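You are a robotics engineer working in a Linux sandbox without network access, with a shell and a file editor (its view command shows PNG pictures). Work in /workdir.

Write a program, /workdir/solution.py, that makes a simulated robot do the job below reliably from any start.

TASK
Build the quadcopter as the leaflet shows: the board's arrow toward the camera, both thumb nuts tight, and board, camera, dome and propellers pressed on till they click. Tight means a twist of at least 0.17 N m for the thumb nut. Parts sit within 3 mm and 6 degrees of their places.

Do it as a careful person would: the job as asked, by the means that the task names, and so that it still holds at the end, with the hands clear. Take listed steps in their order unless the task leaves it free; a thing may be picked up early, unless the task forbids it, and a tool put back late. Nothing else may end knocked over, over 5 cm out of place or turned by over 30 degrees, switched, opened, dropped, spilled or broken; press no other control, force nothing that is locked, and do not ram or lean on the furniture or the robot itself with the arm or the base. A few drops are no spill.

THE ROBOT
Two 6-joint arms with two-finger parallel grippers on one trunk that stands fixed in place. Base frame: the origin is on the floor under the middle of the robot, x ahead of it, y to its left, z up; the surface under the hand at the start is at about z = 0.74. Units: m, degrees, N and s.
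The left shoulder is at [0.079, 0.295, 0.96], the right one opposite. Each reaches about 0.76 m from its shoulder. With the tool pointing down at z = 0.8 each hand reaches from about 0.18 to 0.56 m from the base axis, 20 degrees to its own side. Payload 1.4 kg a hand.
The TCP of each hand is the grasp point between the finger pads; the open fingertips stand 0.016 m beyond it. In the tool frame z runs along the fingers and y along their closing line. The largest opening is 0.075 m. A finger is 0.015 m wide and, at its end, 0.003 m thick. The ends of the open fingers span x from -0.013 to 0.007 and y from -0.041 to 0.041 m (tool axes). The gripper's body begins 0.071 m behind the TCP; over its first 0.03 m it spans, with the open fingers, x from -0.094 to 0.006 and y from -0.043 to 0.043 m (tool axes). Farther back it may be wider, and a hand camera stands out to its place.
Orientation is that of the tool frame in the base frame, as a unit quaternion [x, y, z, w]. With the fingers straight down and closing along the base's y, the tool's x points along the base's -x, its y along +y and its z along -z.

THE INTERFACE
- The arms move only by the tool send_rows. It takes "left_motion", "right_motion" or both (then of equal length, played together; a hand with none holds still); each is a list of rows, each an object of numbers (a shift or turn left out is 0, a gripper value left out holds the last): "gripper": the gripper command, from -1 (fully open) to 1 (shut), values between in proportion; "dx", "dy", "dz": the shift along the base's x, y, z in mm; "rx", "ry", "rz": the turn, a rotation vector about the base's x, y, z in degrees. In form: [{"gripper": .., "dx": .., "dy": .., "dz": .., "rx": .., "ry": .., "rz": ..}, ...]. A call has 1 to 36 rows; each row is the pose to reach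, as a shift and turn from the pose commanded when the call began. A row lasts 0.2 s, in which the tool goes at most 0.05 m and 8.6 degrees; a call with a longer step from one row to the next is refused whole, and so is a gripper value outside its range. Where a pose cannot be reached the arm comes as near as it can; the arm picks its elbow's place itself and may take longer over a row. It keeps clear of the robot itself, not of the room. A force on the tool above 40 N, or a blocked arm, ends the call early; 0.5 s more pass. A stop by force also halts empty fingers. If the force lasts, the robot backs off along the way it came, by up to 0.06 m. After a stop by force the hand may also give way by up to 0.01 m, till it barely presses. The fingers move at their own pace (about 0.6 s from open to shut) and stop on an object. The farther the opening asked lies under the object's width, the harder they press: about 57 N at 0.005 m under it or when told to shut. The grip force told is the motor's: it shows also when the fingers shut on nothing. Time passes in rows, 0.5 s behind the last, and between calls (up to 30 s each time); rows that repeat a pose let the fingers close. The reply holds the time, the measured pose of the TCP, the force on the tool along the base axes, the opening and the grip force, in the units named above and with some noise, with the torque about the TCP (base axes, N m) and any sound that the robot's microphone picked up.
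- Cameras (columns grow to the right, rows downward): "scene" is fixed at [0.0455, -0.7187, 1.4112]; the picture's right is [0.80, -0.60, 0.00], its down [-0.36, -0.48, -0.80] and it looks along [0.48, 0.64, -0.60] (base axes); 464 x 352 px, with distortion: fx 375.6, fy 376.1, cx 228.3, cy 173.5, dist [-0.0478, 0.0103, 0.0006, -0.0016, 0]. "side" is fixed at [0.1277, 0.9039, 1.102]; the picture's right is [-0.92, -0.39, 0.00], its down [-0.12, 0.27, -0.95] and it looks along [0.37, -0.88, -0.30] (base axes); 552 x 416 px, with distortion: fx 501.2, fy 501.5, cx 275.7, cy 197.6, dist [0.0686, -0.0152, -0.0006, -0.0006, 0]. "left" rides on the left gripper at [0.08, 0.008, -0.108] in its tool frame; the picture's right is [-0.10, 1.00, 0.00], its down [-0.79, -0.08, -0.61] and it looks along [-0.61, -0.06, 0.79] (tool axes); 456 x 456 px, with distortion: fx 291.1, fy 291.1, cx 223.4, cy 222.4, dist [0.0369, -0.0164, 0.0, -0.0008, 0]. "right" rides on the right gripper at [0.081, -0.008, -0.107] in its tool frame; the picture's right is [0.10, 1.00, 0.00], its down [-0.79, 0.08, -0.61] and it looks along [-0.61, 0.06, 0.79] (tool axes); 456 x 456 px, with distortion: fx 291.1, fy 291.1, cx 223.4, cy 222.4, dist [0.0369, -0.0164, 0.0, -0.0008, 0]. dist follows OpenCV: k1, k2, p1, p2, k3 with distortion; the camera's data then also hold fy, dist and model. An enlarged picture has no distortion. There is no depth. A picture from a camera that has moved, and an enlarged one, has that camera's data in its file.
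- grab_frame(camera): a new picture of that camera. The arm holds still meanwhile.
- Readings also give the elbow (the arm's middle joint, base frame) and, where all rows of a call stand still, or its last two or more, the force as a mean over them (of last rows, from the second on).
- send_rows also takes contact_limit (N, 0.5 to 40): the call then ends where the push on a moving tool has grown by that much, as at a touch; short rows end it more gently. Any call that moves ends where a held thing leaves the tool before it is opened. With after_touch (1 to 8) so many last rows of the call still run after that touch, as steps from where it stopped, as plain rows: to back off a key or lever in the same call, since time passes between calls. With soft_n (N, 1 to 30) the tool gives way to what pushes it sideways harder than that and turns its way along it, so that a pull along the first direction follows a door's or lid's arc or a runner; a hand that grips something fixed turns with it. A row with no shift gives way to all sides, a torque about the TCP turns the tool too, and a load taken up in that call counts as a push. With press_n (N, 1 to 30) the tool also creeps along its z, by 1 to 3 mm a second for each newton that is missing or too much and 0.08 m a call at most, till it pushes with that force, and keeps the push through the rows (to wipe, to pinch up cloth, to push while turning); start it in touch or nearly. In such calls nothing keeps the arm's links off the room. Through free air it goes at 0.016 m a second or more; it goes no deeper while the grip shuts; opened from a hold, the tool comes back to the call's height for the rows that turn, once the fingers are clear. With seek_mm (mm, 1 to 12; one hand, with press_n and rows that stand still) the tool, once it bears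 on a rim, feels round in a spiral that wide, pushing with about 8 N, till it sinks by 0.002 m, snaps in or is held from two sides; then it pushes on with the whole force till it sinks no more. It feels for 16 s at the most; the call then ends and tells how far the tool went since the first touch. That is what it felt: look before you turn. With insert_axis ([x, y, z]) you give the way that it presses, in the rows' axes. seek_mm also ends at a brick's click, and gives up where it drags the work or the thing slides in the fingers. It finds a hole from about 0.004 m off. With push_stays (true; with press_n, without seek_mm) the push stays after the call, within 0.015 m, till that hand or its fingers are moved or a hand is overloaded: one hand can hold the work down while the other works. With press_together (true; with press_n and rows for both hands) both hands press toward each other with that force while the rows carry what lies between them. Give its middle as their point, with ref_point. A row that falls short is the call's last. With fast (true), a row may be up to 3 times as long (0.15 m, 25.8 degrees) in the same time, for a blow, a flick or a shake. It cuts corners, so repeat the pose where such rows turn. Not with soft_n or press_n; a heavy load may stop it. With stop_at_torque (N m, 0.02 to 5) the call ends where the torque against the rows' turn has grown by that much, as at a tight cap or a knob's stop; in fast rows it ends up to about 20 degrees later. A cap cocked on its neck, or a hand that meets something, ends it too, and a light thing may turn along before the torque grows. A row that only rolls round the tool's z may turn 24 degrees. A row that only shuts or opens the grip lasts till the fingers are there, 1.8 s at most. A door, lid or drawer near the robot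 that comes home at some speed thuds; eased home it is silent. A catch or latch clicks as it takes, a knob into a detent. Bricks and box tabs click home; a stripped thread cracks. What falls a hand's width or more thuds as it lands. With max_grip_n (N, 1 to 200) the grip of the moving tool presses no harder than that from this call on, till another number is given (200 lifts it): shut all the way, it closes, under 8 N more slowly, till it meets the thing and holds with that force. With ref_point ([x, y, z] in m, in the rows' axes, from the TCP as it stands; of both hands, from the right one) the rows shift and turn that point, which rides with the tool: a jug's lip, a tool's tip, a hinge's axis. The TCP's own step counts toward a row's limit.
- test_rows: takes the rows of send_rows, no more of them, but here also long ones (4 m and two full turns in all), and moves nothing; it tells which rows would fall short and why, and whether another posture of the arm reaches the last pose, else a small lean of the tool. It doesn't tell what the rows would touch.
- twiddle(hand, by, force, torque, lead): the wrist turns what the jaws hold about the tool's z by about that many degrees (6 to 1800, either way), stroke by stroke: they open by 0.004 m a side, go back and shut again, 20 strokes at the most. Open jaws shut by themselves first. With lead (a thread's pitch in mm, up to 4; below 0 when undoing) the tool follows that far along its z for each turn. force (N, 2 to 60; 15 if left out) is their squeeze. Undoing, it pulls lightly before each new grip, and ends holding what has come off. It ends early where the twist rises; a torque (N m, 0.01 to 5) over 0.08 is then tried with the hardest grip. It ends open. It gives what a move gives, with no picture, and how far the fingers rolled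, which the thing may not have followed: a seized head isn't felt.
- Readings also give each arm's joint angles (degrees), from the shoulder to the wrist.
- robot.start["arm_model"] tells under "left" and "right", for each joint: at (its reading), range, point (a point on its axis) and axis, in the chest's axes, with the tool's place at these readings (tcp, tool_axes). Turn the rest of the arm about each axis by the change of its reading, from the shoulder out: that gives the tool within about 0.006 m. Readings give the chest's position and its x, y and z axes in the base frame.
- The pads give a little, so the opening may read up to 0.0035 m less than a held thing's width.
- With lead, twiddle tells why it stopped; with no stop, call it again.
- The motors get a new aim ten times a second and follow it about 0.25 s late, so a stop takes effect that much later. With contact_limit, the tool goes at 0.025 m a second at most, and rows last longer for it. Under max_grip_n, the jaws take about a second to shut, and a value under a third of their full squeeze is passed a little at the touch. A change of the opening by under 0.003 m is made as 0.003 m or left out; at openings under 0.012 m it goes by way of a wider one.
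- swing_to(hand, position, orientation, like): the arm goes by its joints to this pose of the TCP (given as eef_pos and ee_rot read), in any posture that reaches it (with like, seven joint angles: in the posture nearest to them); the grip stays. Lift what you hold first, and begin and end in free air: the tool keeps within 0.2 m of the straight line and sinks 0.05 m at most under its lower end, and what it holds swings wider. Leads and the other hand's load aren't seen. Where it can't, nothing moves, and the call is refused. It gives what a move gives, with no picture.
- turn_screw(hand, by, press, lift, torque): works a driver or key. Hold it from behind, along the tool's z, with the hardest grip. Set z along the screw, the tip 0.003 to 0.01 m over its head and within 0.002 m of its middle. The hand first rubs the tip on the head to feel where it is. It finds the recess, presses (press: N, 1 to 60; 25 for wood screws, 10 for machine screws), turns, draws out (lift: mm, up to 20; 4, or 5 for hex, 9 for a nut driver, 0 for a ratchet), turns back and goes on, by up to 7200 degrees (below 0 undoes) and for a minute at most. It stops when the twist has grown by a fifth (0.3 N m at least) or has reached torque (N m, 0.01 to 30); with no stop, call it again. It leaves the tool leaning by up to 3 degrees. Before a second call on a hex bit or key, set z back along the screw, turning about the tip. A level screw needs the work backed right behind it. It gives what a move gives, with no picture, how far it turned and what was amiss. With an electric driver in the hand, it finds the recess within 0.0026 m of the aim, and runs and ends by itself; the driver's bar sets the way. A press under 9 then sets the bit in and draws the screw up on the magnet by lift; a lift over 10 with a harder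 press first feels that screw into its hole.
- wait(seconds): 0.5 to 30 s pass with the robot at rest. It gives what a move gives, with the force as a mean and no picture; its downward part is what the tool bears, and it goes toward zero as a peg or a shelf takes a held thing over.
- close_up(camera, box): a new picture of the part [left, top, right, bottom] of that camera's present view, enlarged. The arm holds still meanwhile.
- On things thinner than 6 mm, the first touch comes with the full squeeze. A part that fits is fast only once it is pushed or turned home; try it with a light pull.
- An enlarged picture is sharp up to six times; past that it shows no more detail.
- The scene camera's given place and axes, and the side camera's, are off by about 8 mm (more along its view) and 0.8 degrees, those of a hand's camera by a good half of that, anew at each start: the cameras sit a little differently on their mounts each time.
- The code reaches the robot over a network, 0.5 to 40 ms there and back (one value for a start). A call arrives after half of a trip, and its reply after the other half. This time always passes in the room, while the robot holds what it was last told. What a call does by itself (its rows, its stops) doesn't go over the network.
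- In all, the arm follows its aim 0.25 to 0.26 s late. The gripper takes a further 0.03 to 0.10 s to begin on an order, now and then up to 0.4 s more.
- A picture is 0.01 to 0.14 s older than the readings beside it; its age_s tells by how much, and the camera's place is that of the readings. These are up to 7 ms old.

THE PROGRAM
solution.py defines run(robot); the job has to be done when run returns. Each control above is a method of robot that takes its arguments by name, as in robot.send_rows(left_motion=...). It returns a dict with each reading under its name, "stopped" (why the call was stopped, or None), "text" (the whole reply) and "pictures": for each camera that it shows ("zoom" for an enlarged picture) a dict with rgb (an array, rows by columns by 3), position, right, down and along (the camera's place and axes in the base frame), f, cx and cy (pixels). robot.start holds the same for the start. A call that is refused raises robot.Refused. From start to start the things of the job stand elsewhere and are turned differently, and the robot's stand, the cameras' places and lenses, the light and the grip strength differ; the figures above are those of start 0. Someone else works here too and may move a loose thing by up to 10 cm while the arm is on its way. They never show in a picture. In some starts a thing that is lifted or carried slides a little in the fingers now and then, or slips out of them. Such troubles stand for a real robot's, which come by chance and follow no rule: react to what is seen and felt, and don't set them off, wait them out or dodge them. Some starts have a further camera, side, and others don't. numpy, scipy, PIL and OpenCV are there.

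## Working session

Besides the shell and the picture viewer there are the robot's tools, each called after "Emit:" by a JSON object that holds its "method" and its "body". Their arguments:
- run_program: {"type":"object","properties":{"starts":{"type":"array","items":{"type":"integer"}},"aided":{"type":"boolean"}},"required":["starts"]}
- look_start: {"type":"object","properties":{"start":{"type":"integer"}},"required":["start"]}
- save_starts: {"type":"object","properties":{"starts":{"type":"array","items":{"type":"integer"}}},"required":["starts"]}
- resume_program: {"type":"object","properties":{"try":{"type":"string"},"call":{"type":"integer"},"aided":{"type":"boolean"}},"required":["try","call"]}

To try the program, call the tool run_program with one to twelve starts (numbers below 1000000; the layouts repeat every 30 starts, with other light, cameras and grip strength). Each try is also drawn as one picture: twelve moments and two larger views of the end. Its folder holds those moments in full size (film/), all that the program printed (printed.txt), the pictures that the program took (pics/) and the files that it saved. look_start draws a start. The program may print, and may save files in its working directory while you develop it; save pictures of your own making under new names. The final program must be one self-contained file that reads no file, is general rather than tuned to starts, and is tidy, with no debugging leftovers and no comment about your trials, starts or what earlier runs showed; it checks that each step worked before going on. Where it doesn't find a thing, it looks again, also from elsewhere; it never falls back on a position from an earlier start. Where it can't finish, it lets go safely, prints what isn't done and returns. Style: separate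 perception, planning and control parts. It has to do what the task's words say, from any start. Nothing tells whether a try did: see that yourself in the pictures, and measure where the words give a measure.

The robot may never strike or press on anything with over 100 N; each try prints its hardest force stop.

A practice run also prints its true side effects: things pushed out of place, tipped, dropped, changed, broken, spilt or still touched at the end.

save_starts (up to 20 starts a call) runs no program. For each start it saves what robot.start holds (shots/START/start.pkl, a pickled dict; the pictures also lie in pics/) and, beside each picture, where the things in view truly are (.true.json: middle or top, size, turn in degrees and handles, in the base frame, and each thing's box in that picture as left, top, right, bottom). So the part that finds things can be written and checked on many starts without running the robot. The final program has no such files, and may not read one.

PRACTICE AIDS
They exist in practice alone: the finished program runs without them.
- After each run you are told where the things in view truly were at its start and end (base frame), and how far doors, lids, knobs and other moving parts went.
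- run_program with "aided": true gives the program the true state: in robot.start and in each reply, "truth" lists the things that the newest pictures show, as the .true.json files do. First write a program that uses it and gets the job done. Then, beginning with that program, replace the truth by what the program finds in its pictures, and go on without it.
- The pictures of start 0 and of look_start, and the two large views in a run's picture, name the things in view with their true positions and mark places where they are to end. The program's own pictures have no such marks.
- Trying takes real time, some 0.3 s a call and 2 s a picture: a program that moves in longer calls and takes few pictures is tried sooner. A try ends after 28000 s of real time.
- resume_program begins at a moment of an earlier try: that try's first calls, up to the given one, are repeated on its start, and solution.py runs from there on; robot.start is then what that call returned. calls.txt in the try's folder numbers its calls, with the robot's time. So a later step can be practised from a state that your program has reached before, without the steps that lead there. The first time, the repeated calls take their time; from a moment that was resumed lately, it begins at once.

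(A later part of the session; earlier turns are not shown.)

```bash
cd /workdir && cat src/j_job.py
```

```text
# ======================================================================================
# Control: moving over the table, searching, and moving parts about
# ======================================================================================

# Where a hand looks from (x, y to its own side, z, heading to its own side, tilt); the first is where it rests.
STATIONS = [(0.27, 0.42, 0.97, 15, 0), (0.28, 0.12, 0.97, -15, 0), (0.46, 0.16, 0.94, -15, 8),
            (0.47, 0.4, 0.94, 10, 8), (0.33, 0.2, 0.93, -95, 0), (0.56, 0.28, 0.93, 0, 22), (0.55, 0.1, 0.93, -20, 25),
            (0.4, 0.3, 0.95, 0, 0)]
# The height over the table above which nothing of the kit stands.
CARRY = 0.085


class Setback(Exception):
    """A step went wrong; it may be tried again."""


def station(hand, index):
    """The pose of a station, drawn in as far as the arm's reach asks."""
    x, y, z, heading, tilt = STATIONS[index]
    poses = [aimed((x - back, y * hand.side, z), heading * hand.side, tilt) for back in np.arange(0, 0.08, 0.01)]
    return next((T for T in poses if hand.gauge.margin(T) > 8), max(poses, key=hand.gauge.margin))


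class Handler:
    """Brings the hands to places, looks for parts, picks them up and sets them down."""

    def __init__(self, robot):
        self.hands = [Hand(robot, name) for name in HANDS]
        self.scene, self.planner = Scene(self.hands), None

    def other(self, hand):
        return self.hands[1] if hand is self.hands[0] else self.hands[0]

    @staticmethod
    def lowest(hand, T):
        """The height over the table of the lowest point of the gripper or of what it holds, with the tool at T."""
        load = [] if hand.held is None else [apply(hand.held.local, hand.held.model.corners)]
        return apply(T, np.vstack([GRIPPER_POINTS + GRIPPER_SLIDES * hand.opening, *load]))[:, 2].min() - TABLE

    def above(self, hand, T, height=CARRY):
        return raised(T, max(0.0, height - self.lowest(hand, T)))

    @staticmethod
    def go(hand, goal, **options):
        if not hand.line(goal, **options):
            raise Setback(f'the {hand.name} hand was stopped')

    def go_exactly(self, hand, goal):
        """Goes slowly to a pose, and makes up for what the hand then falls short of it or overshoots."""
        aim = goal
        for attempt in range(5):
            self.go(hand, aim, step=0.012, free=attempt == 0)
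            miss = goal[:3, 3] - hand.T[:3, 3]
            log('take error', twist_of(inv(goal) @ hand.T) / U)
            if length(miss) < 2.3 * MM:
                return
            aim = pose(None, np.clip(0.6 * miss, -3 * MM, 3 * MM)) @ aim
        if length(miss) > 5 * MM:
            raise Setback(f'something is in the way of the {hand.name} hand')

    def rise(self, hand):
        if self.lowest(hand, hand.T) < CARRY - 0.01:
            self.go(hand, self.above(hand, hand.T), free=False)

    def travel(self, hand, goal, opening=None):
        """Rises, if need be, and goes over everything to a pose."""
        self.rise(hand)
        hand.get_in_step()
        if not hand.follow([self.above(hand, T) for T in hand.sweep(self.above(hand, goal))], opening=opening):
            raise Setback(f'the {hand.name} hand was stopped on its way')

    def rest(self, hand):
        if length(hand.T[:2, 3] - station(hand, 0)[:2, 3]) > 0.03:
            self.travel(hand, station(hand, 0), None if hand.held else WIDE)

    def look_from(self, hand, T):
        self.rest(self.other(hand))
        self.travel(hand, T, WIDE)
        self.scene.look(hand)

    def survey(self):
        """Calibrates both cameras and looks over the table."""
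        for hand in self.hands:
            self.rest(self.other(hand))
            for index in (2, 7, 3):
                self.travel(hand, station(hand, index), WIDE)
                if self.scene.calibrate(hand):
                    break
            for index in (2, 6, 1, 4, 0, 3, 5):
                self.look_from(hand, station(hand, index))
        for part in self.scene.parts:
            if part.state == 'unseen':
                self.search(part)
        self.planner = Planner(self.scene)

    def viewpoints(self, spot):
        """Hands and their poses that show a spot from various sides."""
        for swing, hand in itertools.product((0, 50, -50), sorted(self.hands, key=lambda h: -h.side * spot[1])):
            heading = math.degrees(math.atan2(*(spot - hand.linkage.foot)[1::-1])) + swing
            poses = (aimed(spot, heading, tilt) @ place(0.022, 0, -0.175) for tilt in range(0, 50, 10))
            yield from itertools.islice(((hand, T) for T in poses if hand.gauge.margin(T) > 6), 1)

    def search(self, part):
        """Looks for a missing part where it seemed to show, where it was last, and then everywhere."""
        def missing():
            return len(self.scene.those('unseen', part.kind, part.colour))

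        before, visited = missing(), []
        views = [] if part.local is None else list(itertools.islice(self.viewpoints(part.middle), 3))
        views += [(hand, station(hand, index)) for hand in self.hands for index in (2, 6, 5, 3, 7, 1, 4, 0)]
        while views and missing() >= before:
            spot = self.scene.hint(part, visited)
            if spot is not None and len(visited) < 6:
                visited.append(spot)
                views[:0] = itertools.islice(self.viewpoints(spot), 2)
            self.look_from(*views.pop(0))
        part.sought = missing() >= before

    def approach(self, move, opening):
        """Comes down to a part, looking again on the way."""
        hand, part, planned = move.hand, move.part, move.part.T
        self.rest(self.other(hand))
        self.travel(hand, planned @ move.tool, opening)
        self.scene.look(hand)
        if part.root.state == 'unseen' or not self.scene.inspect(hand, part):
            raise Setback(f'the {part} is not where it was')
        if length(part.T[:3, 3] - planned[:3, 3]) > 0.012 or not self.planner.has_room(move, part.T):
            raise Setback(f'the {part} does not lie as planned')
        top = apply(part.T, part.model.corners)[:, 2].max() - TABLE
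        self.go(hand, self.above(hand, part.T @ move.tool, top + 0.008))
        if not self.scene.inspect(hand, part):
            raise Setback(f'the {part} is not where it was')
        self.go_exactly(hand, part.T @ move.tool)

    def rake(self, move):
        """Draws a part nearer with the shut fingertips, and looks whether it came along."""
        hand, part = move.hand, move.part
        self.approach(move, 0)
        before, start = part.T, raised(part.T @ move.tool, -3 * MM)
        part.state, part.local = 'unseen', move.goal
        self.go(hand, start, free=False)
        self.go(hand, pose(None, move.stroke) @ start, step=0.005, free=False)
        self.go(hand, pose(None, -0.005 * unit(move.stroke)) @ raised(hand.T, 0.012), free=False)
        self.search(part)
        log('RAKED', part, part.state, before[:2, 3] * 100, yaw_of(before), part.T[:2, 3] * 100, yaw_of(part.T), move.goal[:2, 3] * 100, yaw_of(move.goal))
        if length(part.T[:3, 3] - before[:3, 3]) < 8 * MM:
            raise Setback(f'the {part} did not come along')

    def grip(self, move):
        """Shuts the fingers on a part, and checks by their opening that they have it."""
        hand, part = move.hand, move.part
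        self.approach(move, move.width + 2 * TAKE_GAP)
        hand.set_opening(0)
        log('gripped', part, hand.opening / MM, move.width / MM)
        if not -0.005 < hand.opening - move.width < 0.003:
            hand.set_opening(move.width + 2 * TAKE_GAP)
            self.scene.belief.doubt(part.root, 5, 5)
            raise Setback(f'the fingers missed the {part}')

    def take(self, move):
        hand, part = move.hand, move.part
        self.grip(move)
        local = inv(hand.T) @ part.T
        local[1, 3] -= (local @ move.tool)[1, 3]
        part.state, part.parent, part.local = 'held', hand, local
        hand.held, hand.taken, hand.width = part, local, hand.opening
        self.go(hand, self.above(hand, hand.T))
        self.check_held(hand)

    def check_held(self, hand, target=None):
        """Sees how the part lies in the fingers, and where the target is."""
        if not hand.holding or not self.scene.inspect_held(hand):
            raise Setback(f'the {hand.held} is not held as it should be')
        if target is not None and not self.scene.inspect_target(hand, target):
            raise Setback(f'the {target} is not where it was')

    def let_go(self, hand, parent=None):
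        part, T = hand.held, hand.held.T
        hand.set_opening(hand.opening + 2 * LEAVE_GAP + 2 * MM)
        hand.held, part.parent, part.state = None, parent, 'mounted' if parent else 'loose'
        part.local = place(*T[:2, 3], TABLE, yaw_of(T)) if parent is None else inv(parent.T) @ T
        self.scene.belief.forget(part, 2, 3)

    def bring(self, move, goal):
        """Carries the held part over a goal, and checks that there still is room."""
        hand = move.hand
        self.rest(self.other(hand))
        self.travel(hand, goal() @ inv(move.part.local))
        self.scene.look(hand)
        self.check_held(hand)
        move.tool = inv(move.part.local)
        if self.scene.hub.state == 'unseen' or not self.planner.has_room(move, goal()):
            raise Setback(f'there is no room for the {move.part}')

    def set_down(self, move):
        hand, part, goal = move.hand, move.part, move.goal
        self.bring(move, lambda: goal)
        self.go(hand, raised(goal, 0.01) @ inv(part.local))
        self.check_held(hand)
        self.go(hand, raised(goal, -0.001) @ inv(part.local), step=0.005, free=False)
        self.let_go(hand)
        self.rise(hand)
        self.scene.look(hand)


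# ======================================================================================
# Control: building
# ======================================================================================

# The twist beyond that of the running nut at which it counts as tight (N m); the margin is for the reading's noise.
TIGHT = 0.25
# The pushes that are tried in turn until a part clicks (N).
PUSHES, SHOVE = (15, 23, 30), 33
MOST_SETBACKS = 30


def on_nut(nut, heading):
    """The tool pose for turning a nut on its stud."""
    return aimed(nut.T[:3, 3] + (0, 0, 21.5 * MM), heading) @ place(2 * MM)


class Builder(Handler):
    """Fills the leaflet's seats in their order."""

    def __init__(self, robot):
        super().__init__(robot)
        self.steps = leaflet(self.scene.hub)
        self.running = {hand: [0.08] for hand in self.hands}
        self.troubles = (Setback, robot.Refused)

    def mount(self, move):
        """Puts the held part into its seat, clicks it home if it is of that kind, and checks it there."""
        hand, part, seat = move.hand, move.part, move.seat
        seat.local = seat.local @ inv(seat.T) @ move.goal
        self.bring(move, lambda: seat.T)
        self.check_held(hand, seat.parent)
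        self.lower(hand, seat, seat.entry + 0.02)
        self.scene.look(hand)
        self.check_held(hand, seat.parent)
        hand.clicked = False
        self.insert(hand, seat)
        try:
            if part.kind in CLICKING:
                self.press_home(hand, seat)
        finally:
            self.let_go(hand, seat.parent)
            seat.part, seat.done = part, hand.clicked if part.kind in CLICKING else part.kind != 'nut'
            part.local = raised(seat.local, 0 if seat.done else seat.rest)
            self.scene.belief.forget(part, 0.7, 1.5)
            self.scene.belief.doubt(self.scene.hub, 1, 1)
        self.go(hand, raised(hand.T, 0.035), free=False)
        self.verify(hand, seat)

    def lower(self, hand, seat, height, step=0.02, free=True, aside=(0, 0)):
        """Brings the held part to a height over its seat, and a little aside; gives the height that it reached."""
        self.go(hand, pose(None, (*aside, height)) @ seat.T @ inv(hand.held.local), step=step, free=free)
        return hand.held.T[2, 3] - seat.T[2, 3]

    def insert(self, hand, seat):
        """Lets the held part down into its fit with light touches.

        Whenever it meets a rim it tries anew, allowing for how far it has landed off so far, and in a widening spiral.
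        """
        part, height, inside, misses = hand.held, seat.entry, seat.rest + 1.6 * MM, []
        for attempt in range(14):
            radius, angle = (0.5 + 0.08 * attempt) * MM * (attempt > 2), 2.4 * attempt
            aside = radius * np.array([math.cos(angle), math.sin(angle)]) - np.sum(misses, axis=0) / (attempt + 0.7)
            height = self.lower(hand, seat, height + 4 * MM, 0.01, attempt == 0, aside)
            self.check_held(hand, seat.parent)
            log('HOVER', part, twist_of(inv(seat.T) @ part.T) / U, aside / MM)
            while height > inside:
                aim = max(height - 10 * MM, seat.rest - 2.5 * MM)
                height = self.lower(hand, seat, aim, 0.004, False, aside * (height > seat.entry - 2 * MM))
                log('TAP', aim / MM, twist_of(inv(seat.T) @ part.T) / U)
                if height > aim + 3 * MM:
                    break
            self.scene.belief.doubt(self.scene.hub, 0.5, 0.5)
            self.check_held(hand, seat.parent)
            *miss, height = part.T[:3, 3] - seat.T[:3, 3]
            log('SEEN', part, twist_of(inv(seat.T) @ part.T) / U)
            if height <= inside:
                return
            misses.append(np.clip(miss - aside, -4 * MM, 4 * MM))
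            self.lower(hand, seat, height + 12 * MM, free=False)
        hand.refused = True
        raise Setback(f'the {part} does not go in')

    def press_home(self, hand, seat):
        """Pushes ever harder until it clicks. The camera's socket overhangs, so there the hub is held down."""
        holder = self.other(hand) if seat.kind == 'camera' else None
        if holder:
            self.hold_down(holder)
        for force in PUSHES:
            if not hand.clicked:
                hand.press(force)
                log('PRESS', force, hand.clicked, hand.reply[hand.name + '_mean force'], twist_of(inv(seat.T) @ hand.held.T) / U if hand.held else '')
        hand.ease()
        if not hand.clicked:
            hand.shove(SHOVE)
            log('SHOVE', hand.clicked, twist_of(inv(seat.T) @ hand.held.T) / U if hand.held else '')
        if holder:
            holder.ease()
            self.go(holder, raised(holder.T @ place(z=-0.09), 0.02), free=False)

    def push_home(self, seat):
        """Pushes on a part that lies in its seat without having clicked, this time with the shut fingertips."""
        part, move = seat.part, self.planner.pushing(seat.part)
        if move is None:
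            raise Setback(f'the {part} cannot be pushed')
        hand = move.hand
        self.rest(self.other(hand))
        self.travel(hand, part.T @ move.tool, 0)
        for height in (0.02, 0.003):
            self.scene.look(hand)
            if part.root.state == 'unseen' or not self.scene.inspect(hand, part.root):
                raise Setback(f'the {part} is not where it was')
            self.go(hand, raised(part.T @ move.tool, height), step=0.012)
        hand.clicked = False
        self.press_home(hand, seat)
        self.go(hand, raised(hand.T, 0.035), free=False)
        hand.set_opening(WIDE)
        self.scene.look(hand)
        off = self.scene.misfit(hand, part, seat.local)
        if not hand.clicked and (off is None or off[2] > seat.rest / 2):
            self.unseat(seat, off)
        seat.done, part.local = True, seat.local

    def unseat(self, seat, off):
        """Gives up a part that lies off its seat by a twist, or is not seen there, so that it is fetched anew."""
        part = seat.part
        part.local = seat.T if off is None else seat.T @ twist(off)
        part.state, part.parent, seat.part, seat.done = 'unseen' if off is None else 'loose', None, None, False
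        self.scene.belief.forget(part, 3, 3)
        raise Setback(f'the {part} is not home in its seat')

    def hold_down(self, hand):
        """Presses the shut fingertips on the hub, across from the camera's socket."""
        hub, local = self.scene.hub, holding_down(hand)
        self.travel(hand, raised(hub.T @ local @ place(z=-0.09), 0.02), 0)
        self.scene.look(hand)
        self.go(hand, raised(hub.T @ local @ place(z=-0.015), 0.015))
        self.scene.look(hand)
        self.go(hand, raised(hub.T @ local, 0.003), step=0.01)
        hand.press(4)
        log('HOLD', twist_of(inv(hub.T @ local) @ hand.T) / U)

    def verify(self, hand, seat):
        """Looks whether a part is in its seat; if it is not, it counts as loose or as missing again."""
        part, hub, views = seat.part, self.scene.hub, self.viewpoints(seat.T[:3, 3])
        self.scene.look(hand)
        off = self.scene.misfit(hand, part, seat.local)
        for hand, T in itertools.islice(views, 2):
            if off is None or not seat.is_filled(off):
                self.scene.belief.doubt(hub, 3, 3)
                self.look_from(hand, T)
                off = self.scene.misfit(hand, part, seat.local)
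        if hub.state != 'unseen' and (off is None or not (seat.is_filled(off) or seat.kind in CLICKING and seat.done)):
            self.unseat(seat, off)

    def tighten(self, seat):
        """Runs a nut down its stud, stroke by stroke, while the other hand holds the frame by a far motor."""
        nut, hub = seat.part, self.scene.hub
        hand = self.hands[0] if seat.T[1, 3] > hub.T[1, 3] else self.hands[1]
        hold = self.planner.steadying(self.other(hand), nut.T[:3, 3])
        if hold is None or hand.gauge.margin(on_nut(nut, 0)) < 4:
            raise Setback('the frame cannot be held while the nut is turned')
        log('HOLDER', hold.cost, hold.part.T[:2, 3], 180 - tilt_of(hold.tool), yaw_of(hold.part.T @ hold.tool @ pose(DOWN)))
        self.grip(hold)
        headings = [heading for heading in range(180, -181, -5) if hand.gauge.margin(on_nut(nut, heading)) > 3]
        self.travel(hand, on_nut(nut, headings[0]), NUT_OPENING)
        self.scene.belief.doubt(hub, 1.5, 1)
        self.scene.look(hand)
        self.go(hand, raised(on_nut(nut, headings[0]), 0.025))
        for _ in range(18):
            self.scene.belief.doubt(hub, 1, 0.7)
            self.scene.look(hand)
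            off = self.scene.misfit(hand, nut, seat.local)
            if off is None or not seat.is_filled(off):
                break
            nut.local = raised(seat.local, max(off[2], 0))
            if self.stroke(hand, nut, headings[0], headings[-1], off[2]):
                seat.done = bool(off[2] < 2 * MM)
                break
        self.go(hand, raised(hand.T, 0.035), free=False)
        hold.hand.set_opening(hold.width + 2 * TAKE_GAP)
        self.rise(hold.hand)
        self.scene.belief.doubt(hub, 3, 2)
        self.verify(hand, seat)
        if not seat.done:
            raise Setback('the nut is not tight')

    def stroke(self, hand, nut, first, last, height):
        """Turns a nut that is at a height over its seat from one heading toward another; true once it is tight."""
        def swing(start, end, free):
            headings = np.linspace(start, end, math.ceil(abs(end - start) / 8) + 1)[1:]
            if not hand.follow([on_nut(nut, heading) for heading in headings], free=free):
                raise Setback('the hand was stopped on the nut')

        if length(hand.T[:3, 3] - on_nut(nut, first)[:3, 3]) > 2 * MM:
            self.go(hand, on_nut(nut, first), step=0.012)
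        hand.set_opening(0)
        heading, running, excess = first, np.median(self.running[hand]), [0, 0, 0]
        while heading > last and np.mean(excess[-3:]) < TIGHT:
            step = 110 if height > 2.5 * MM else 8 if max(excess[-2:]) > 0.1 or heading == first else 24
            swing(heading, max(heading - step, last), False)
            heading = max(heading - step, last)
            if hand.opening < 0.02:
                raise Setback('the nut slipped out of the fingers')
            excess.append(hand.torque - running)
            if height > 1.5 * MM:
                self.running[hand].append(hand.torque)
            log('TURN', heading, running, excess[-1], hand.opening / MM, twist_of(inv(on_nut(nut, heading)) @ hand.T) / U)
        hand.set_opening(NUT_OPENING)
        if np.mean(excess[-3:]) >= TIGHT:
            return True
        swing(heading, first, True)
        return False

    def carry_out(self, move):
        if move.stroke is not None:
            self.rake(move)
            return
        if not move.hand.held:
            self.take(move)
        if move.seat:
            self.mount(move)
        else:
            self.set_down(move)

    def left_to_do(self):
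        return [[seat for seat in step if not seat.done] for step in self.steps if not all(s.done for s in step)]

    def advance(self):
        """Does the next thing that the job needs."""
        scene, planner, seats = self.scene, self.planner, self.left_to_do()[0]
        carrier = next((hand for hand in self.hands if hand.held), None)
        wanted = [part for part in scene.those('unseen') if not part.sought or part is scene.hub
                  or any(str(seat) == str(part) and not scene.those('loose', seat.kind, seat.colour) for seat in seats)]
        placed = next((seat for seat in seats if seat.part), None)
        if wanted and not carrier:
            self.search(wanted[0])
            if wanted[0].sought:
                raise Setback(f'the {wanted[0]} is not to be found')
        elif placed and not carrier:
            self.tighten(placed) if placed.kind == 'nut' else self.push_home(placed)
        else:
            move = planner.onward(carrier, seats) if carrier else planner.next_move(seats)
            if move is None:
                for part in scene.those('loose', seats[0].kind):
                    part.state = 'unseen'
                raise Setback(f'no way is found to go on with the {seats[0]}')
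            log('MOVE', move.part, move.hand.name, move.cost, 'tilt', 180 - tilt_of(move.tool), move.part.T[:2, 3] * 100, move.goal[:2, 3] * 100, yaw_of(move.goal), 'seat' if move.seat else 'aside')
            self.carry_out(move)

    def recover(self):
        """Frees both hands from what they press on or hold still, and notes whether a part was lost."""
        for hand in self.hands:
            hand.ease()
            if hand.held and not hand.holding:
                part, hand.held = hand.held, None
                part.local, part.parent, part.state = place(*part.T[:2, 3], TABLE), None, 'unseen'
            elif hand.gripping and not hand.held:
                hand.set_opening(hand.opening + 2 * LEAVE_GAP)
        for hand in self.hands:
            if self.lowest(hand, hand.T) < CARRY - 0.01:
                hand.line(self.above(hand, hand.T), free=False)
        self.scene.belief.doubt(self.scene.hub, 3, 3)

    def put_away(self, hand):
        """Lays down what a hand still holds, on a free place or else gently on what is below it."""
        try:
            move = self.planner.aside(hand.held)
            if move:
                self.set_down(move)
        except Setback:
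            self.recover()
        if hand.held:
            hand.line(raised(hand.T, -self.lowest(hand, hand.T) - 0.003), free=False, contact_limit=8)
            self.let_go(hand)

    def build(self):
        """Goes on, and recovers from setbacks, until the job is done or there have been too many of them."""
        setbacks, shaken = 0, False
        while self.left_to_do() and setbacks < MOST_SETBACKS:
            try:
                if shaken:
                    shaken = False
                    self.recover()
                self.advance() if self.planner else self.survey()
            except self.troubles as trouble:
                print(f'Setback: {trouble}.')
                log('SETBACK', trouble)
                setbacks, shaken = setbacks + 1, True
            checkpoint(self, shaken)

    def finish(self):
        """Lets go of everything, takes the hands clear, and tells what is not done."""
        with contextlib.suppress(*self.troubles):
            self.recover()
        for hand in self.hands:
            with contextlib.suppress(*self.troubles):
                if hand.held:
                    self.put_away(hand)
                self.rest(hand)
        for seat in sum(self.left_to_do(), []):
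            print(f'Not done: the {seat}.')
```

```bash
cd /workdir && cat src/h_plan.py
```

```text
# ======================================================================================
# Planning: grips, room for the gripper, and places on the table
# ======================================================================================

# How high over its seat a part first meets its fit, and how high it rests until it is fastened (mm).
FITS = {'camera': (4.5, 1.5), 'board': (4.5, 1.3), 'arm': (11, 0), 'plate': (18.3, 0.5), 'nut': (14.3, 6),
        'guard': (19.5, 0), 'prop': (8, 1.5), 'battery': (13, 0), 'dome': (7, 1.5)}
CLICKING = ('camera', 'board', 'prop', 'dome')


class Seat:
    """A place that the leaflet shows for a part: a pose on the hub, or on the part in another seat."""

    def __init__(self, base, kind, colour, x=0.0, y=0.0, z=0.0, yaw=0.0):
        self.base, self.kind, self.colour = base, kind, colour
        self.local = place(yaw=yaw) @ place(x * MM, y * MM, z * MM)
        self.entry, self.rest = np.array(FITS[kind]) * MM
        self.part, self.done = None, False

    def __str__(self):
        return f'{self.colour} {self.kind}'

    @property
    def parent(self):
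        return self.base.part if isinstance(self.base, Seat) else self.base

    @property
    def T(self):
        return self.parent.T @ self.local

    def poses(self):
        """All poses of a part that fill this seat."""
        return [self.T @ place(yaw=yaw) for yaw in range(0, 360, PERIODS.get(self.kind, 360) or 30)]

    def is_filled(self, off):
        """Whether a part that lies off this seat by a twist is in it, fastened or not."""
        turned = abs(off[5]) if PERIODS.get(self.kind, 360) and self.kind != 'prop' else 0
        return (length(off[:2]) < 2.5 * MM and off[2] < 2 * MM + (0 if self.done else self.rest)
                and max(length(off[3:5]), turned) < 5 * DEG)


def leaflet(hub):
    """The seats, step by step. The hub's camera is toward its -y, and the board's arrow toward the board's -y."""
    arms = {yaw: Seat(hub, 'arm', colour, REACH, yaw=yaw) for yaw, colour in ARM_COLOURS.items()}
    plate = Seat(hub, 'plate', 'black', 0, 0, BEAM)
    return [[Seat(hub, 'camera', 'red', 0, SOCKET_AT, DECK)], [Seat(hub, 'board', 'green', 0, 0, DECK)],
            list(arms.values()),
            [plate],
            [Seat(hub, 'nut', 'purple', side * STUD, 0, PLATE) for side in (-1, 1)],
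            [Seat(arm, 'guard', 'yellow', 0, 0, BEAM) for arm in arms.values()],
            [Seat(arm, 'prop', PROP_COLOURS[yaw], 0, 0, MOTOR) for yaw, arm in arms.items()],
            [Seat(plate, 'battery', 'teal', 0, 0, PLATE - BEAM)], [Seat(hub, 'dome', 'white', 0, MAST_AT, MAST)]]


ANY = tuple(range(0, 360, 15))
TILTS = (-10, 0, 8, 16, 24, 32, 40, 48)
# Where a part may be pinched: the middle and the fingertips' height (mm), the width (mm), the headings, and a cost.
HOLDS = {
    'hub': [((0, MAST_AT, 30), 11.8, ANY, 0)],
    'camera': [((0, 0, 8), 22, (90, 270), 0), ((0, -5.5, 6), 29, (0, 180), 3)],
    'board': [((0, 0, 6.2), 36, (0, 90, 180, 270), 0)],
    'arm': [((-52, 0, 13), 16, (0, 180), 0), ((0, 0, 26.5), 27.9, ANY, 0.5)],
    'plate': [((0, 0, 7), 44.2, (90, 270), 0)],
    'nut': [((0, 0, 9), 24.6, ANY, 0)],
    'guard': [((0, 0, 2.5), 39.2, ANY, 0), ((0, 0, 6.5), 39.2, ANY, 1.5)],
    'prop': [((0, 0, 3), 15, ANY, 0), ((0, 0, 9.8), 15, ANY, 3)],
    'battery': [((0, 0, 15), 36.7, (90, 270), 0)],
    'dome': [((0, 0, 2.5), 34.1, ANY, 0)],
}
PINCH = np.array([1, 0, 10]) * MM
FINGERTIP = np.array([(6.8, 0, 15), (5.1, 0, 16), (-3.3, 0, 16), (-5.4, 0, 15)]) * MM
WIDE = 0.075
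# The room left beside each finger when taking a part, and when letting it go.
TAKE_GAP, LEAVE_GAP = 6 * MM, 4 * MM
NUT_OPENING = 0.036


def gripper_points():
    """Points along the edges of the shut gripper and of its camera, and how each moves with the opening."""
    camera, rails = box(74, 103, -20, 20, -137, -105, 'black'), box(-94, 7, -52, 52, -71, -58, 'black')
    model = Model([Solid(solid.rings, solid.colour) for solid in gripper_solids(0) + [camera, rails]])
    points, slides = [], []
    for a, b in model.edges[:, :2]:
        solid = np.searchsorted(model.first_corner, a, side='right') - 1
        hull, ends = model.hulls(model.corners)[solid], model.corners[[a, b]]
        finger, count = abs(hull[:, 1].mean()) > 0.5 * MM and np.ptp(hull[:, 1]) < 30 * MM, length(ends[1] - ends[0])
        points.append(np.linspace(*ends, int(count / (4 * MM if ends[0, 2] > -30 * MM else 10 * MM)) + 2))
        slides.append(np.full(len(points[-1]), np.sign(hull[:, 1].mean()) / 2 if finger else 0.0))
    points, slides = np.vstack(points), np.concatenate(slides)
    keep = np.unique(np.c_[np.rint(points / (2 * MM)), slides], axis=0, return_index=True)[1]
    return points[keep], np.outer(slides[keep], (0, 1, 0))


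GRIPPER_POINTS, GRIPPER_SLIDES = gripper_points()


def gripper_cloud(tools, openings):
    """The gripper's points at each of many tool poses."""
    points = GRIPPER_POINTS + GRIPPER_SLIDES * np.reshape(openings, (-1, 1, 1))
    return points @ tools[:, :3, :3].transpose(0, 2, 1) + tools[:, None, :3, 3]


def holding_down(hand):
    """The pose on the hub at which a hand's shut fingertips hold it down, leaning out of the other hand's way."""
    spot = np.array([-22 * hand.side, MAST_AT, DECK]) * MM
    return pose(rz(90 - 25 * hand.side) @ rx(-42 * hand.side) @ DOWN, spot) @ place(z=-16 * MM)


class Relief:
    """The heights of some bodies on a grid: what is met by anything that comes straight down."""

    def __init__(self, bodies, corner, size, cell, floor):
        self.corner, self.cell = np.array(corner[:2]), cell
        self.heights = np.full([int(s / cell) for s in size], floor, np.float32)
        hulls = [hull for model, T in bodies for hull in model.hulls(apply(T, model.corners))]
        for hull in sorted(hulls, key=lambda h: h[:, 2].max()):
            cells = np.rint((hull[:, :2] - self.corner)[:, ::-1] / cell * 16).astype(np.int32)
            cv2.fillConvexPoly(self.heights, cv2.convexHull(cells), float(hull[:, 2].max()), shift=4)

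    @classmethod
    def of_table(cls, bodies):
        return cls(bodies, GRID[0, 0], np.array(GRID.shape[:2]) * CELL + 1e-6, CELL / 2, TABLE - 3 * MM)

    def grown(self, by):
        wider = copy.copy(self)
        wider.heights = cv2.dilate(self.heights, disc(round(by / self.cell)))
        return wider

    def under(self, points):
        cells = np.rint((points[..., :2] - self.corner) / self.cell).astype(int)
        return self.heights[tuple(np.clip(cells[..., k], 0, self.heights.shape[k] - 1) for k in (0, 1))]

    def clearance(self, clouds):
        return (clouds[..., 2] - self.under(clouds)).min(axis=-1)


class Grips:
    """All ways to hold one kind of part: tool poses in its frame, with their widths, tilts and costs."""

    def __init__(self, part):
        rows = []
        for (point, width, headings, cost), tilt in itertools.product(HOLDS[part.kind], TILTS):
            for heading in headings:
                R = aimed((0, 0, 0), heading, tilt)[:3, :3]
                offset = np.r_[(R @ PINCH)[:2], (FINGERTIP @ R[2]).min()]
                rows.append((pose(R, np.array(point) * MM - offset), width * MM, tilt, cost + abs(tilt) / 12 + (tilt < 0)))
        tools, widths, tilts, costs = (np.array(column) for column in zip(*rows))
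        own = Relief([(part.model, np.eye(4))], (-0.12, -0.12), (0.24, 0.24), 0.5 * MM, -1.0).grown(1.5 * MM)
        fits = np.all([own.clearance(gripper_cloud(tools, widths + 2 * gap)) > 1 * MM for gap in (3 * MM, TAKE_GAP)], axis=0)
        self.tools, self.widths, self.tilts, self.costs = tools[fits], widths[fits], tilts[fits], costs[fits]

    def only(self, tool, width):
        """The one grip with which a part is held."""
        single = copy.copy(self)
        single.tools, single.widths, single.costs = tool[None], np.array([width]), np.zeros(1)
        single.tilts = np.array([180 - tilt_of(tool)])
        return single


class Room:
    """Rates tool poses by the arm's reach and by how near the gripper comes to things."""

    def __init__(self, bodies, unknown, least):
        self.relief, self.least = Relief.of_table(bodies), least
        self.margins = [self.relief.grown(by * MM) for by in (2, 6, 10)]
        self.unknown = unknown

    def costs(self, hand, tools, openings):
        """The cost of coming straight down to each pose; infinite where that can't be done."""
        tools, openings = tools.reshape(-1, 4, 4), np.broadcast_to(openings, tools.shape[:-2]).ravel()
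        margin = np.minimum(hand.gauge.margin(tools), hand.gauge.margin(raised(tools, 0.07)))
        costs, within = np.full(len(tools), np.inf), np.nonzero(margin > 0)[0]
        clouds = gripper_cloud(tools[within], openings[within])
        tight = [relief.clearance(clouds) < self.least for relief in self.margins]
        trunk = np.any((clouds[..., 0] < 0.15) & (np.abs(clouds[..., 1]) < 0.2), axis=1)
        unknown = np.mean(clouds[..., 2] < self.unknown.under(clouds), axis=1)
        roll = np.abs(hand.linkage.solve(tools[within])[:, 5])
        costs[within] = np.where(tight[0] | trunk, np.inf, 2.5 * tight[1] + tight[2] + 8 * np.sqrt(unknown)
                                 + 0.15 * np.maximum(12 - margin[within], 0) + (roll / 110) ** 2)
        return costs


class Move:
    """Which hand takes which part with which grip, and the pose that it brings it to.

    A move with a seat mounts the part there; one with a stroke rakes it over the table by that shift of the hand.
    """

    def __init__(self, cost, hand, part, tool, width, goal, stroke=None):
        self.cost, self.hand, self.part, self.tool, self.width, self.goal = cost, hand, part, tool, width, goal
        self.seat, self.stroke = None, stroke


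def hooks(part, toward):
    """Poses at which the shut fingertips stand behind an edge of a part, the spots that they catch, and a cost."""
    own, heading = Relief.of_table([(part.model, part.T)]), math.degrees(math.atan2(-toward[1], -toward[0]))
    own.heights = np.maximum(own.heights, TABLE + 0.5 * MM)
    near, far, fingers = own.grown(2 * MM), own.grown(4 * MM), GRIPPER_POINTS[GRIPPER_POINTS[:, 2] > -40 * MM]
    steps, across = np.arange(-0.08, 0.08, 0.004), np.cross(toward, (0, 0, 1))
    shifts = np.array([pose(None, (x, y, 0)) for x in steps for y in steps])
    for roll, tilt in itertools.product((0, 90, -90), (24, 32, 40, 46, 52, 58)):
        tools = shifts @ aimed(part.middle, heading, tilt) @ place(yaw=roll)
        tools[:, 2, 3] += 1 * MM - far.clearance(fingers @ tools[0, :3, :3].T + tools[:, None, :3, 3])
        drawn = fingers @ tools[0, :3, :3].T + tools[:, None, :3, 3] + 0.018 * toward
        depths = -np.max([near.clearance(drawn + aside * MM * across) for aside in (-10, -5, 0, 5, 10)], axis=0)
        for k in np.nonzero(depths > 3 * MM)[0]:
            spot = drawn[k, np.argmax(near.under(drawn[k]) - drawn[k, :, 2])]
            yield tools[k], spot, tilt / 12 + 400 * max(8 * MM - depths[k], 0) + 100 * (drawn[k, :, 2].min() - TABLE)


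def slide(part, spot, step):
    """The poses that a part takes on the table while a spot of it is drawn along, step by step."""
    T, local, corners = part.T, apply(inv(part.T), spot), part.model.corners[:, :2]
    for count in itertools.count(1):
        lever = T[:2, :2] @ (local[:2] - corners.mean(axis=0))
        yaw = (lever[0] * step[1] - lever[1] * step[0]) / (corners.var(axis=0).sum() + lever @ lever)
        T = place(*(spot + count * step)[:2], TABLE, yaw_of(T) + yaw / DEG) @ place(*-local[:2])
        yield T


class Planner:
    def __init__(self, scene):
        self.scene, self.site = scene, None
        self.grips = {part.kind: Grips(part) for part in {p.kind: p for p in scene.parts}.values()}
        self.survey()

    def survey(self):
        """Notes where the table is known to be bare; anything else may be a thing that stands on it."""
        self.unknown = Relief([], GRID[0, 0], np.array(GRID.shape[:2]) * CELL + 1e-6, CELL, 0)
        self.unknown.heights[~self.scene.bare_table()] = TABLE + 0.13

    def room(self, without, least=2 * MM):
        """The room among all parts but one. A grip that is already taken gets by with less clearance."""
        parts = [p for p in self.scene.parts if p.root.state == 'loose' and not (p is without or p.rides_on(without))]
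        return Room([(p.model, p.T) for p in parts], self.unknown, -0.5 * MM if without.state == 'held' else least)

    def _takes(self, room, part):
        """The grips that a part may be held with, and what each costs with each hand."""
        grips = self.grips[part.kind]
        if part.state == 'held':
            return grips.only(inv(part.local), part.parent.opening), {part.parent: np.zeros(1)}
        return grips, {hand: grips.costs + room.costs(hand, part.T @ grips.tools, grips.widths + 2 * TAKE_GAP)
                       for hand in self.scene.hands}

    def direct(self, part, goals, steepest):
        """The best move of a part to any of some poses, with the tool tilted by no more than steepest; or None."""
        room, best = self.room(part), None
        grips, hands = self._takes(room, part)
        for hand, takes in hands.items():
            usable = np.nonzero(np.isfinite(takes) & (np.abs(grips.tilts) <= steepest))[0]
            usable = usable[np.argsort(takes[usable])[:60]]
            for goal in goals if len(usable) else ():
                costs = takes[usable] + room.costs(hand, goal @ grips.tools[usable], grips.widths[usable] + 2 * LEAVE_GAP)
                k = usable[np.argmin(costs)]
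                if costs.min() < (best.cost if best else np.inf):
                    best = Move(costs.min(), hand, part, grips.tools[k], grips.widths[k], goal)
        return best

    def has_room(self, move, T):
        """Whether the hand of a move can still come down on its part when that is at T."""
        gap = LEAVE_GAP if move.part.state == 'held' else TAKE_GAP
        cost = self.room(move.part, 0).costs(move.hand, (T @ move.tool)[None], move.width + 2 * gap - 2 * MM)
        return np.isfinite(cost[0]) and not (move.part.state == 'held' and self.blockers(move.part, T))

    def blockers(self, part, goal):
        """The loose parts that lie where a part is to go."""
        needed = Relief.of_table([(part.model, goal)]).grown(4 * MM)
        return [other for other in self.in_zone(needed) if other is not part]

    def under_holder(self, move):
        """The loose parts that are in the way of the other hand when it holds the hub down for a move."""
        holder = next(hand for hand in self.scene.hands if hand is not move.hand)
        cloud = gripper_cloud((self.scene.hub.T @ holding_down(holder))[None], 0)
        return [part for part in self.scene.those('loose') if part.kind not in ('hub', 'camera')
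                and Relief.of_table([(part.model, part.T)]).grown(10 * MM).clearance(cloud)[0] < 6 * MM]

    def steadying(self, hand, spot):
        """The best grip of a mounted motor that leaves room for the other hand to turn above a spot; or None."""
        grips, moves = self.grips['arm'], []
        openings = grips.widths + 2 * TAKE_GAP
        for arm in self.scene.those('mounted', 'arm'):
            clouds = gripper_cloud(arm.T @ grips.tools, openings)
            apart = np.linalg.norm(clouds[..., :2] - spot[:2], axis=2) + np.maximum(TABLE + 0.1 - clouds[..., 2], 0)
            costs = grips.costs / 2 + self.room(arm).costs(hand, arm.T @ grips.tools, openings)
            costs += np.where(apart.min(axis=1) > 0.115, 150 * np.maximum(0.14 - apart.min(axis=1), 0), np.inf)
            k = np.argmin(costs)
            moves.append(Move(costs[k], hand, arm, grips.tools[k], grips.widths[k], arm.T))
        return min((move for move in moves if np.isfinite(move.cost)), key=lambda move: move.cost, default=None)

    def pushing(self, part):
        """The best way to set the shut fingertips on top of a part; or None."""
        top = (0, 0, part.model.corners[:, 2].max())
        tools = np.array([aimed(top, heading) @ place(-PINCH[0], 0, -16 * MM) for heading in ANY])
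        room = self.room(part)
        moves = [Move(cost, hand, part, tool, 0, part.T) for hand in self.scene.hands
                 for cost, tool in zip(room.costs(hand, part.T @ tools, 0), tools) if np.isfinite(cost)]
        return min(moves, key=lambda move: move.cost, default=None)

    def onward(self, hand, seats):
        """Where to go with a part that is still held after a setback: on to its place if it can, else aside."""
        part, hub, move = hand.held, self.scene.hub, None
        if hub.state != 'unseen' and not hand.refused:
            move = (self.direct(hub, [self.site], 50) if part is hub else
                    self._seating([(seat, part) for seat in seats if str(seat) == str(part) and not seat.part], 26))
        hand.refused = False
        return move or self.aside(part)

    def clear(self, parts, lane=None):
        """A move that sets one of some parts aside, and not into a lane; or None."""
        return next(filter(None, (self.aside(part, lane=lane) for part in parts)), None)

    def rake(self, part):
        """The best stroke of the shut fingertips that draws a part to where it can be gripped; or None."""
        room, grips, moves = self.room(part), self.grips[part.kind], []
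        anyhow = {hand: grips.costs for hand in self.scene.hands}
        for hand in self.scene.hands:
            toward, best = unit((hand.linkage.foot - part.middle) * (1, 1, 0)), {}
            found = [hook for hook in hooks(part, toward) if hand.gauge.margin(hook[0]) > 0]
            costs = room.costs(hand, np.array([tool for tool, _, _ in found]), 0) if found else []
            for (tool, spot, own_cost), cost in zip(found, costs):
                key = tuple(np.rint(spot[:2] / 0.01))
                if cost + own_cost < best.get(key, (np.inf,))[0]:
                    best[key] = cost + own_cost, tool, spot
            for cost, tool, spot in best.values():
                for count, T in zip(range(1, 10), slide(part, spot, 0.01 * toward)):
                    stroke, corners = (0.01 * count + 0.007) * toward, apply(T, part.model.corners)
                    if (room.margins[1].under(corners).max() > TABLE or abs(yaw_of(inv(part.T) @ T)) > 40
                            or np.isinf(room.costs(hand, pose(None, stroke) @ tool, 0)[0])):
                        break
                    total = cost + 0.1 * count + self._cheapest(room, grips, T, anyhow, TAKE_GAP)[0]
                    moves.append(Move(total, hand, part, inv(part.T) @ tool, 0, T, stroke))
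        return min((move for move in moves if np.isfinite(move.cost)), key=lambda move: move.cost, default=None)

    def uncover(self, part):
        """A move toward getting at a part that can't be gripped: it clears the lane before it, or rakes it nearer."""
        offset = min((hand.linkage.foot - part.middle for hand in self.scene.hands), key=length)
        lane = Relief.of_table([(Model([box(-50, 190, -65, 65, 0, 90, 'grey')]),
                                 place(*part.middle[:2], TABLE, math.degrees(math.atan2(offset[1], offset[0]))))])
        others = sorted((other for other in self.in_zone(lane) if other is not part),
                        key=lambda other: length(other.middle - part.middle))
        return (self.rake(part) if length(offset[:2]) > 0.5 else None) or self.clear(others, lane)

    def site_move(self):
        """The next move toward having the hub on its site."""
        hub = self.scene.hub
        return (self.clear(self.in_zone(self.zone(self.site, 95))) or self.direct(hub, [self.site], 24)
                or self.direct(hub, [self.site], 48) or self.clear(self.in_zone(self.zone(self.site)))
                or self.aside(hub, [self.site], 48) or self.uncover(hub))

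    def next_move(self, seats):
        """The best move that fills one of the seats, or else one that prepares for it; None if there is neither."""
        hub, site = self.scene.hub, self.site if self.site is not None else self.choose_site()
        if not self.scene.those('mounted') and (length(hub.T[:2, 3] - site[:2, 3]) > 0.015
                                                or abs(wrap(yaw_of(inv(site) @ hub.T))) > 8):
            return self.site_move()
        self.site = hub.T
        pairs = [(seat, part) for seat in seats for part in self.scene.those('loose', seat.kind, seat.colour)]
        in_the_way = self.in_zone(self.zone(self.scene.hub.T))
        if seats[0].kind not in ('camera', 'board'):
            move = self.clear([part for part in in_the_way if part.kind != seats[0].kind])
            if move:
                return move
        for steepest in (16, 24):
            move = self._seating(pairs, steepest)
            if move:
                return move.part.kind == 'camera' and self.clear(self.under_holder(move)) or move
            for part in in_the_way + [part for _, part in pairs]:
                goals = [T for seat, same in pairs if same is part for T in seat.poses()[:4]]
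                move = self.aside(part, goals, steepest)
                if move:
                    return move
        return next(filter(None, (self.uncover(part) for part in dict.fromkeys(part for _, part in pairs))), None)

    def _seating(self, pairs, steepest):
        """The best move of a part straight into a seat, among some pairs of a seat and a part; or None."""
        moves = []
        for seat, part in pairs:
            move = None if self.blockers(part, seat.T) else self.direct(part, seat.poses(), steepest)
            if move:
                move.seat = seat
                moves.append(move)
        return min(moves, key=lambda move: move.cost, default=None)

    def _footprint(self, part):
        return np.unique(np.rint(part.model.corners[:, :2] / (6 * MM)), axis=0) * 6 * MM

    def zone(self, site, radius=None):
        """A relief of the room that the quadcopter needs at a site; with a radius, of that for the hub alone."""
        solids = [prism(circle(0, 0, radius or 105), 0, 90, 'grey')]
        if radius is None:
            solids += [prism(circle(REACH, 0, 72), 0, 90, 'grey').turned(yaw) for yaw in ARM_COLOURS]
        return Relief.of_table([(Model(solids), site)])

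    def in_zone(self, zone):
        return [part for part in self.scene.those('loose') if part.kind != 'hub'
                and zone.under(apply(part.T, part.model.corners)).max() > TABLE]

    def choose_site(self):
        """A place for the hub, near the robot with its mast away from it, for which little must be cleared."""
        def cost(site):
            pods = apply(site, [(x * MM, y * MM, 0) for x, y in circle(0, 0, REACH + 30, 4, 45)])
            return (len(self.in_zone(self.zone(site))) + len(self.in_zone(self.zone(site, 95))) + 20 * abs(site[1, 3])
                    + 20 * site[0, 3] + 5 * np.sum(self.unknown.under(pods) > TABLE))

        self.site = min((place(x, y, TABLE, -90) for x in (0.355, 0.365, 0.375, 0.385, 0.4)
                         for y in (-0.04, -0.02, 0, 0.02, 0.04)), key=cost)
        return self.site

    def aside(self, part, goals=(), steepest=0, lane=None):
        """The best move of a part to a free place off the site, from which it can then go on to one of the goals."""
        room, grips = self.room(part), self.grips[part.kind]
        taken = (room.relief.heights > TABLE) | (self.zone(self.site).heights > TABLE)
        taken |= cv2.resize(self.unknown.heights, taken.shape[::-1], interpolation=cv2.INTER_NEAREST) > TABLE
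        if lane is not None:
            taken |= lane.heights > TABLE
        space = copy.copy(room.relief)
        space.heights = cv2.distanceTransform((~taken).astype(np.uint8), cv2.DIST_L2, 3) * space.cell
        spots = np.array([place(x, y, TABLE, yaw) for x in np.arange(0.23, 0.57, 0.02) for y in np.arange(-0.5, 0.5, 0.02)
                          if space.under(np.array([x, y])) > 0.02 for yaw in range(0, 360, 30 if part.period else 360)])
        if not len(spots):
            return None
        outline = np.vstack([self._footprint(part) * share for share in (0.5, 1)])
        gaps = space.under(outline @ spots[:, :2, :2].transpose(0, 2, 1) + spots[:, None, :2, 3]).min(axis=1)
        crowding = 60 * np.maximum(0.035 - gaps, 0) + 2 * np.linalg.norm(spots[:, :2, 3] - part.T[:2, 3], axis=1)
        onward = {hand: np.min([np.where(np.abs(grips.tilts) <= steepest, grips.costs, np.inf) + room.costs(
            hand, goal @ grips.tools, grips.widths + 2 * LEAVE_GAP) for goal in goals], axis=0) if len(goals)
            else grips.costs for hand in self.scene.hands}
        (held, takes), reached, best = self._takes(room, part), np.zeros(len(spots), bool), None
        for hand, costs in takes.items():
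            for k in [k for k in np.argsort(costs)[:24] if np.isfinite(costs[k])]:
                reached |= hand.gauge.margin(spots @ held.tools[k]) > 5
        for index in [i for i in np.argsort(crowding) if gaps[i] > 0.008 and reached[i]][:400]:
            cost, hand, k = self._cheapest(room, held, spots[index], takes, LEAVE_GAP)
            cost += crowding[index]
            if cost < (best.cost if best else np.inf):
                cost += self._cheapest(room, grips, spots[index], onward, TAKE_GAP)[0]
                if cost < (best.cost if best else np.inf):
                    best = Move(cost, hand, part, held.tools[k], held.widths[k], spots[index])
        return best

    @staticmethod
    def _cheapest(room, grips, T, other_costs, gap):
        """The cost, hand and grip that suit a part at T best, given what each costs elsewhere."""
        options = []
        for hand, before in other_costs.items():
            ks = np.argsort(np.where(hand.gauge.margin(T @ grips.tools) > 0, before, np.inf))[:8]
            total = before[ks] + room.costs(hand, T @ grips.tools[ks], grips.widths[ks] + 2 * gap)
            options.append((total.min(), hand, ks[np.argmin(total)]))
        return min(options, key=lambda option: option[0])
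```

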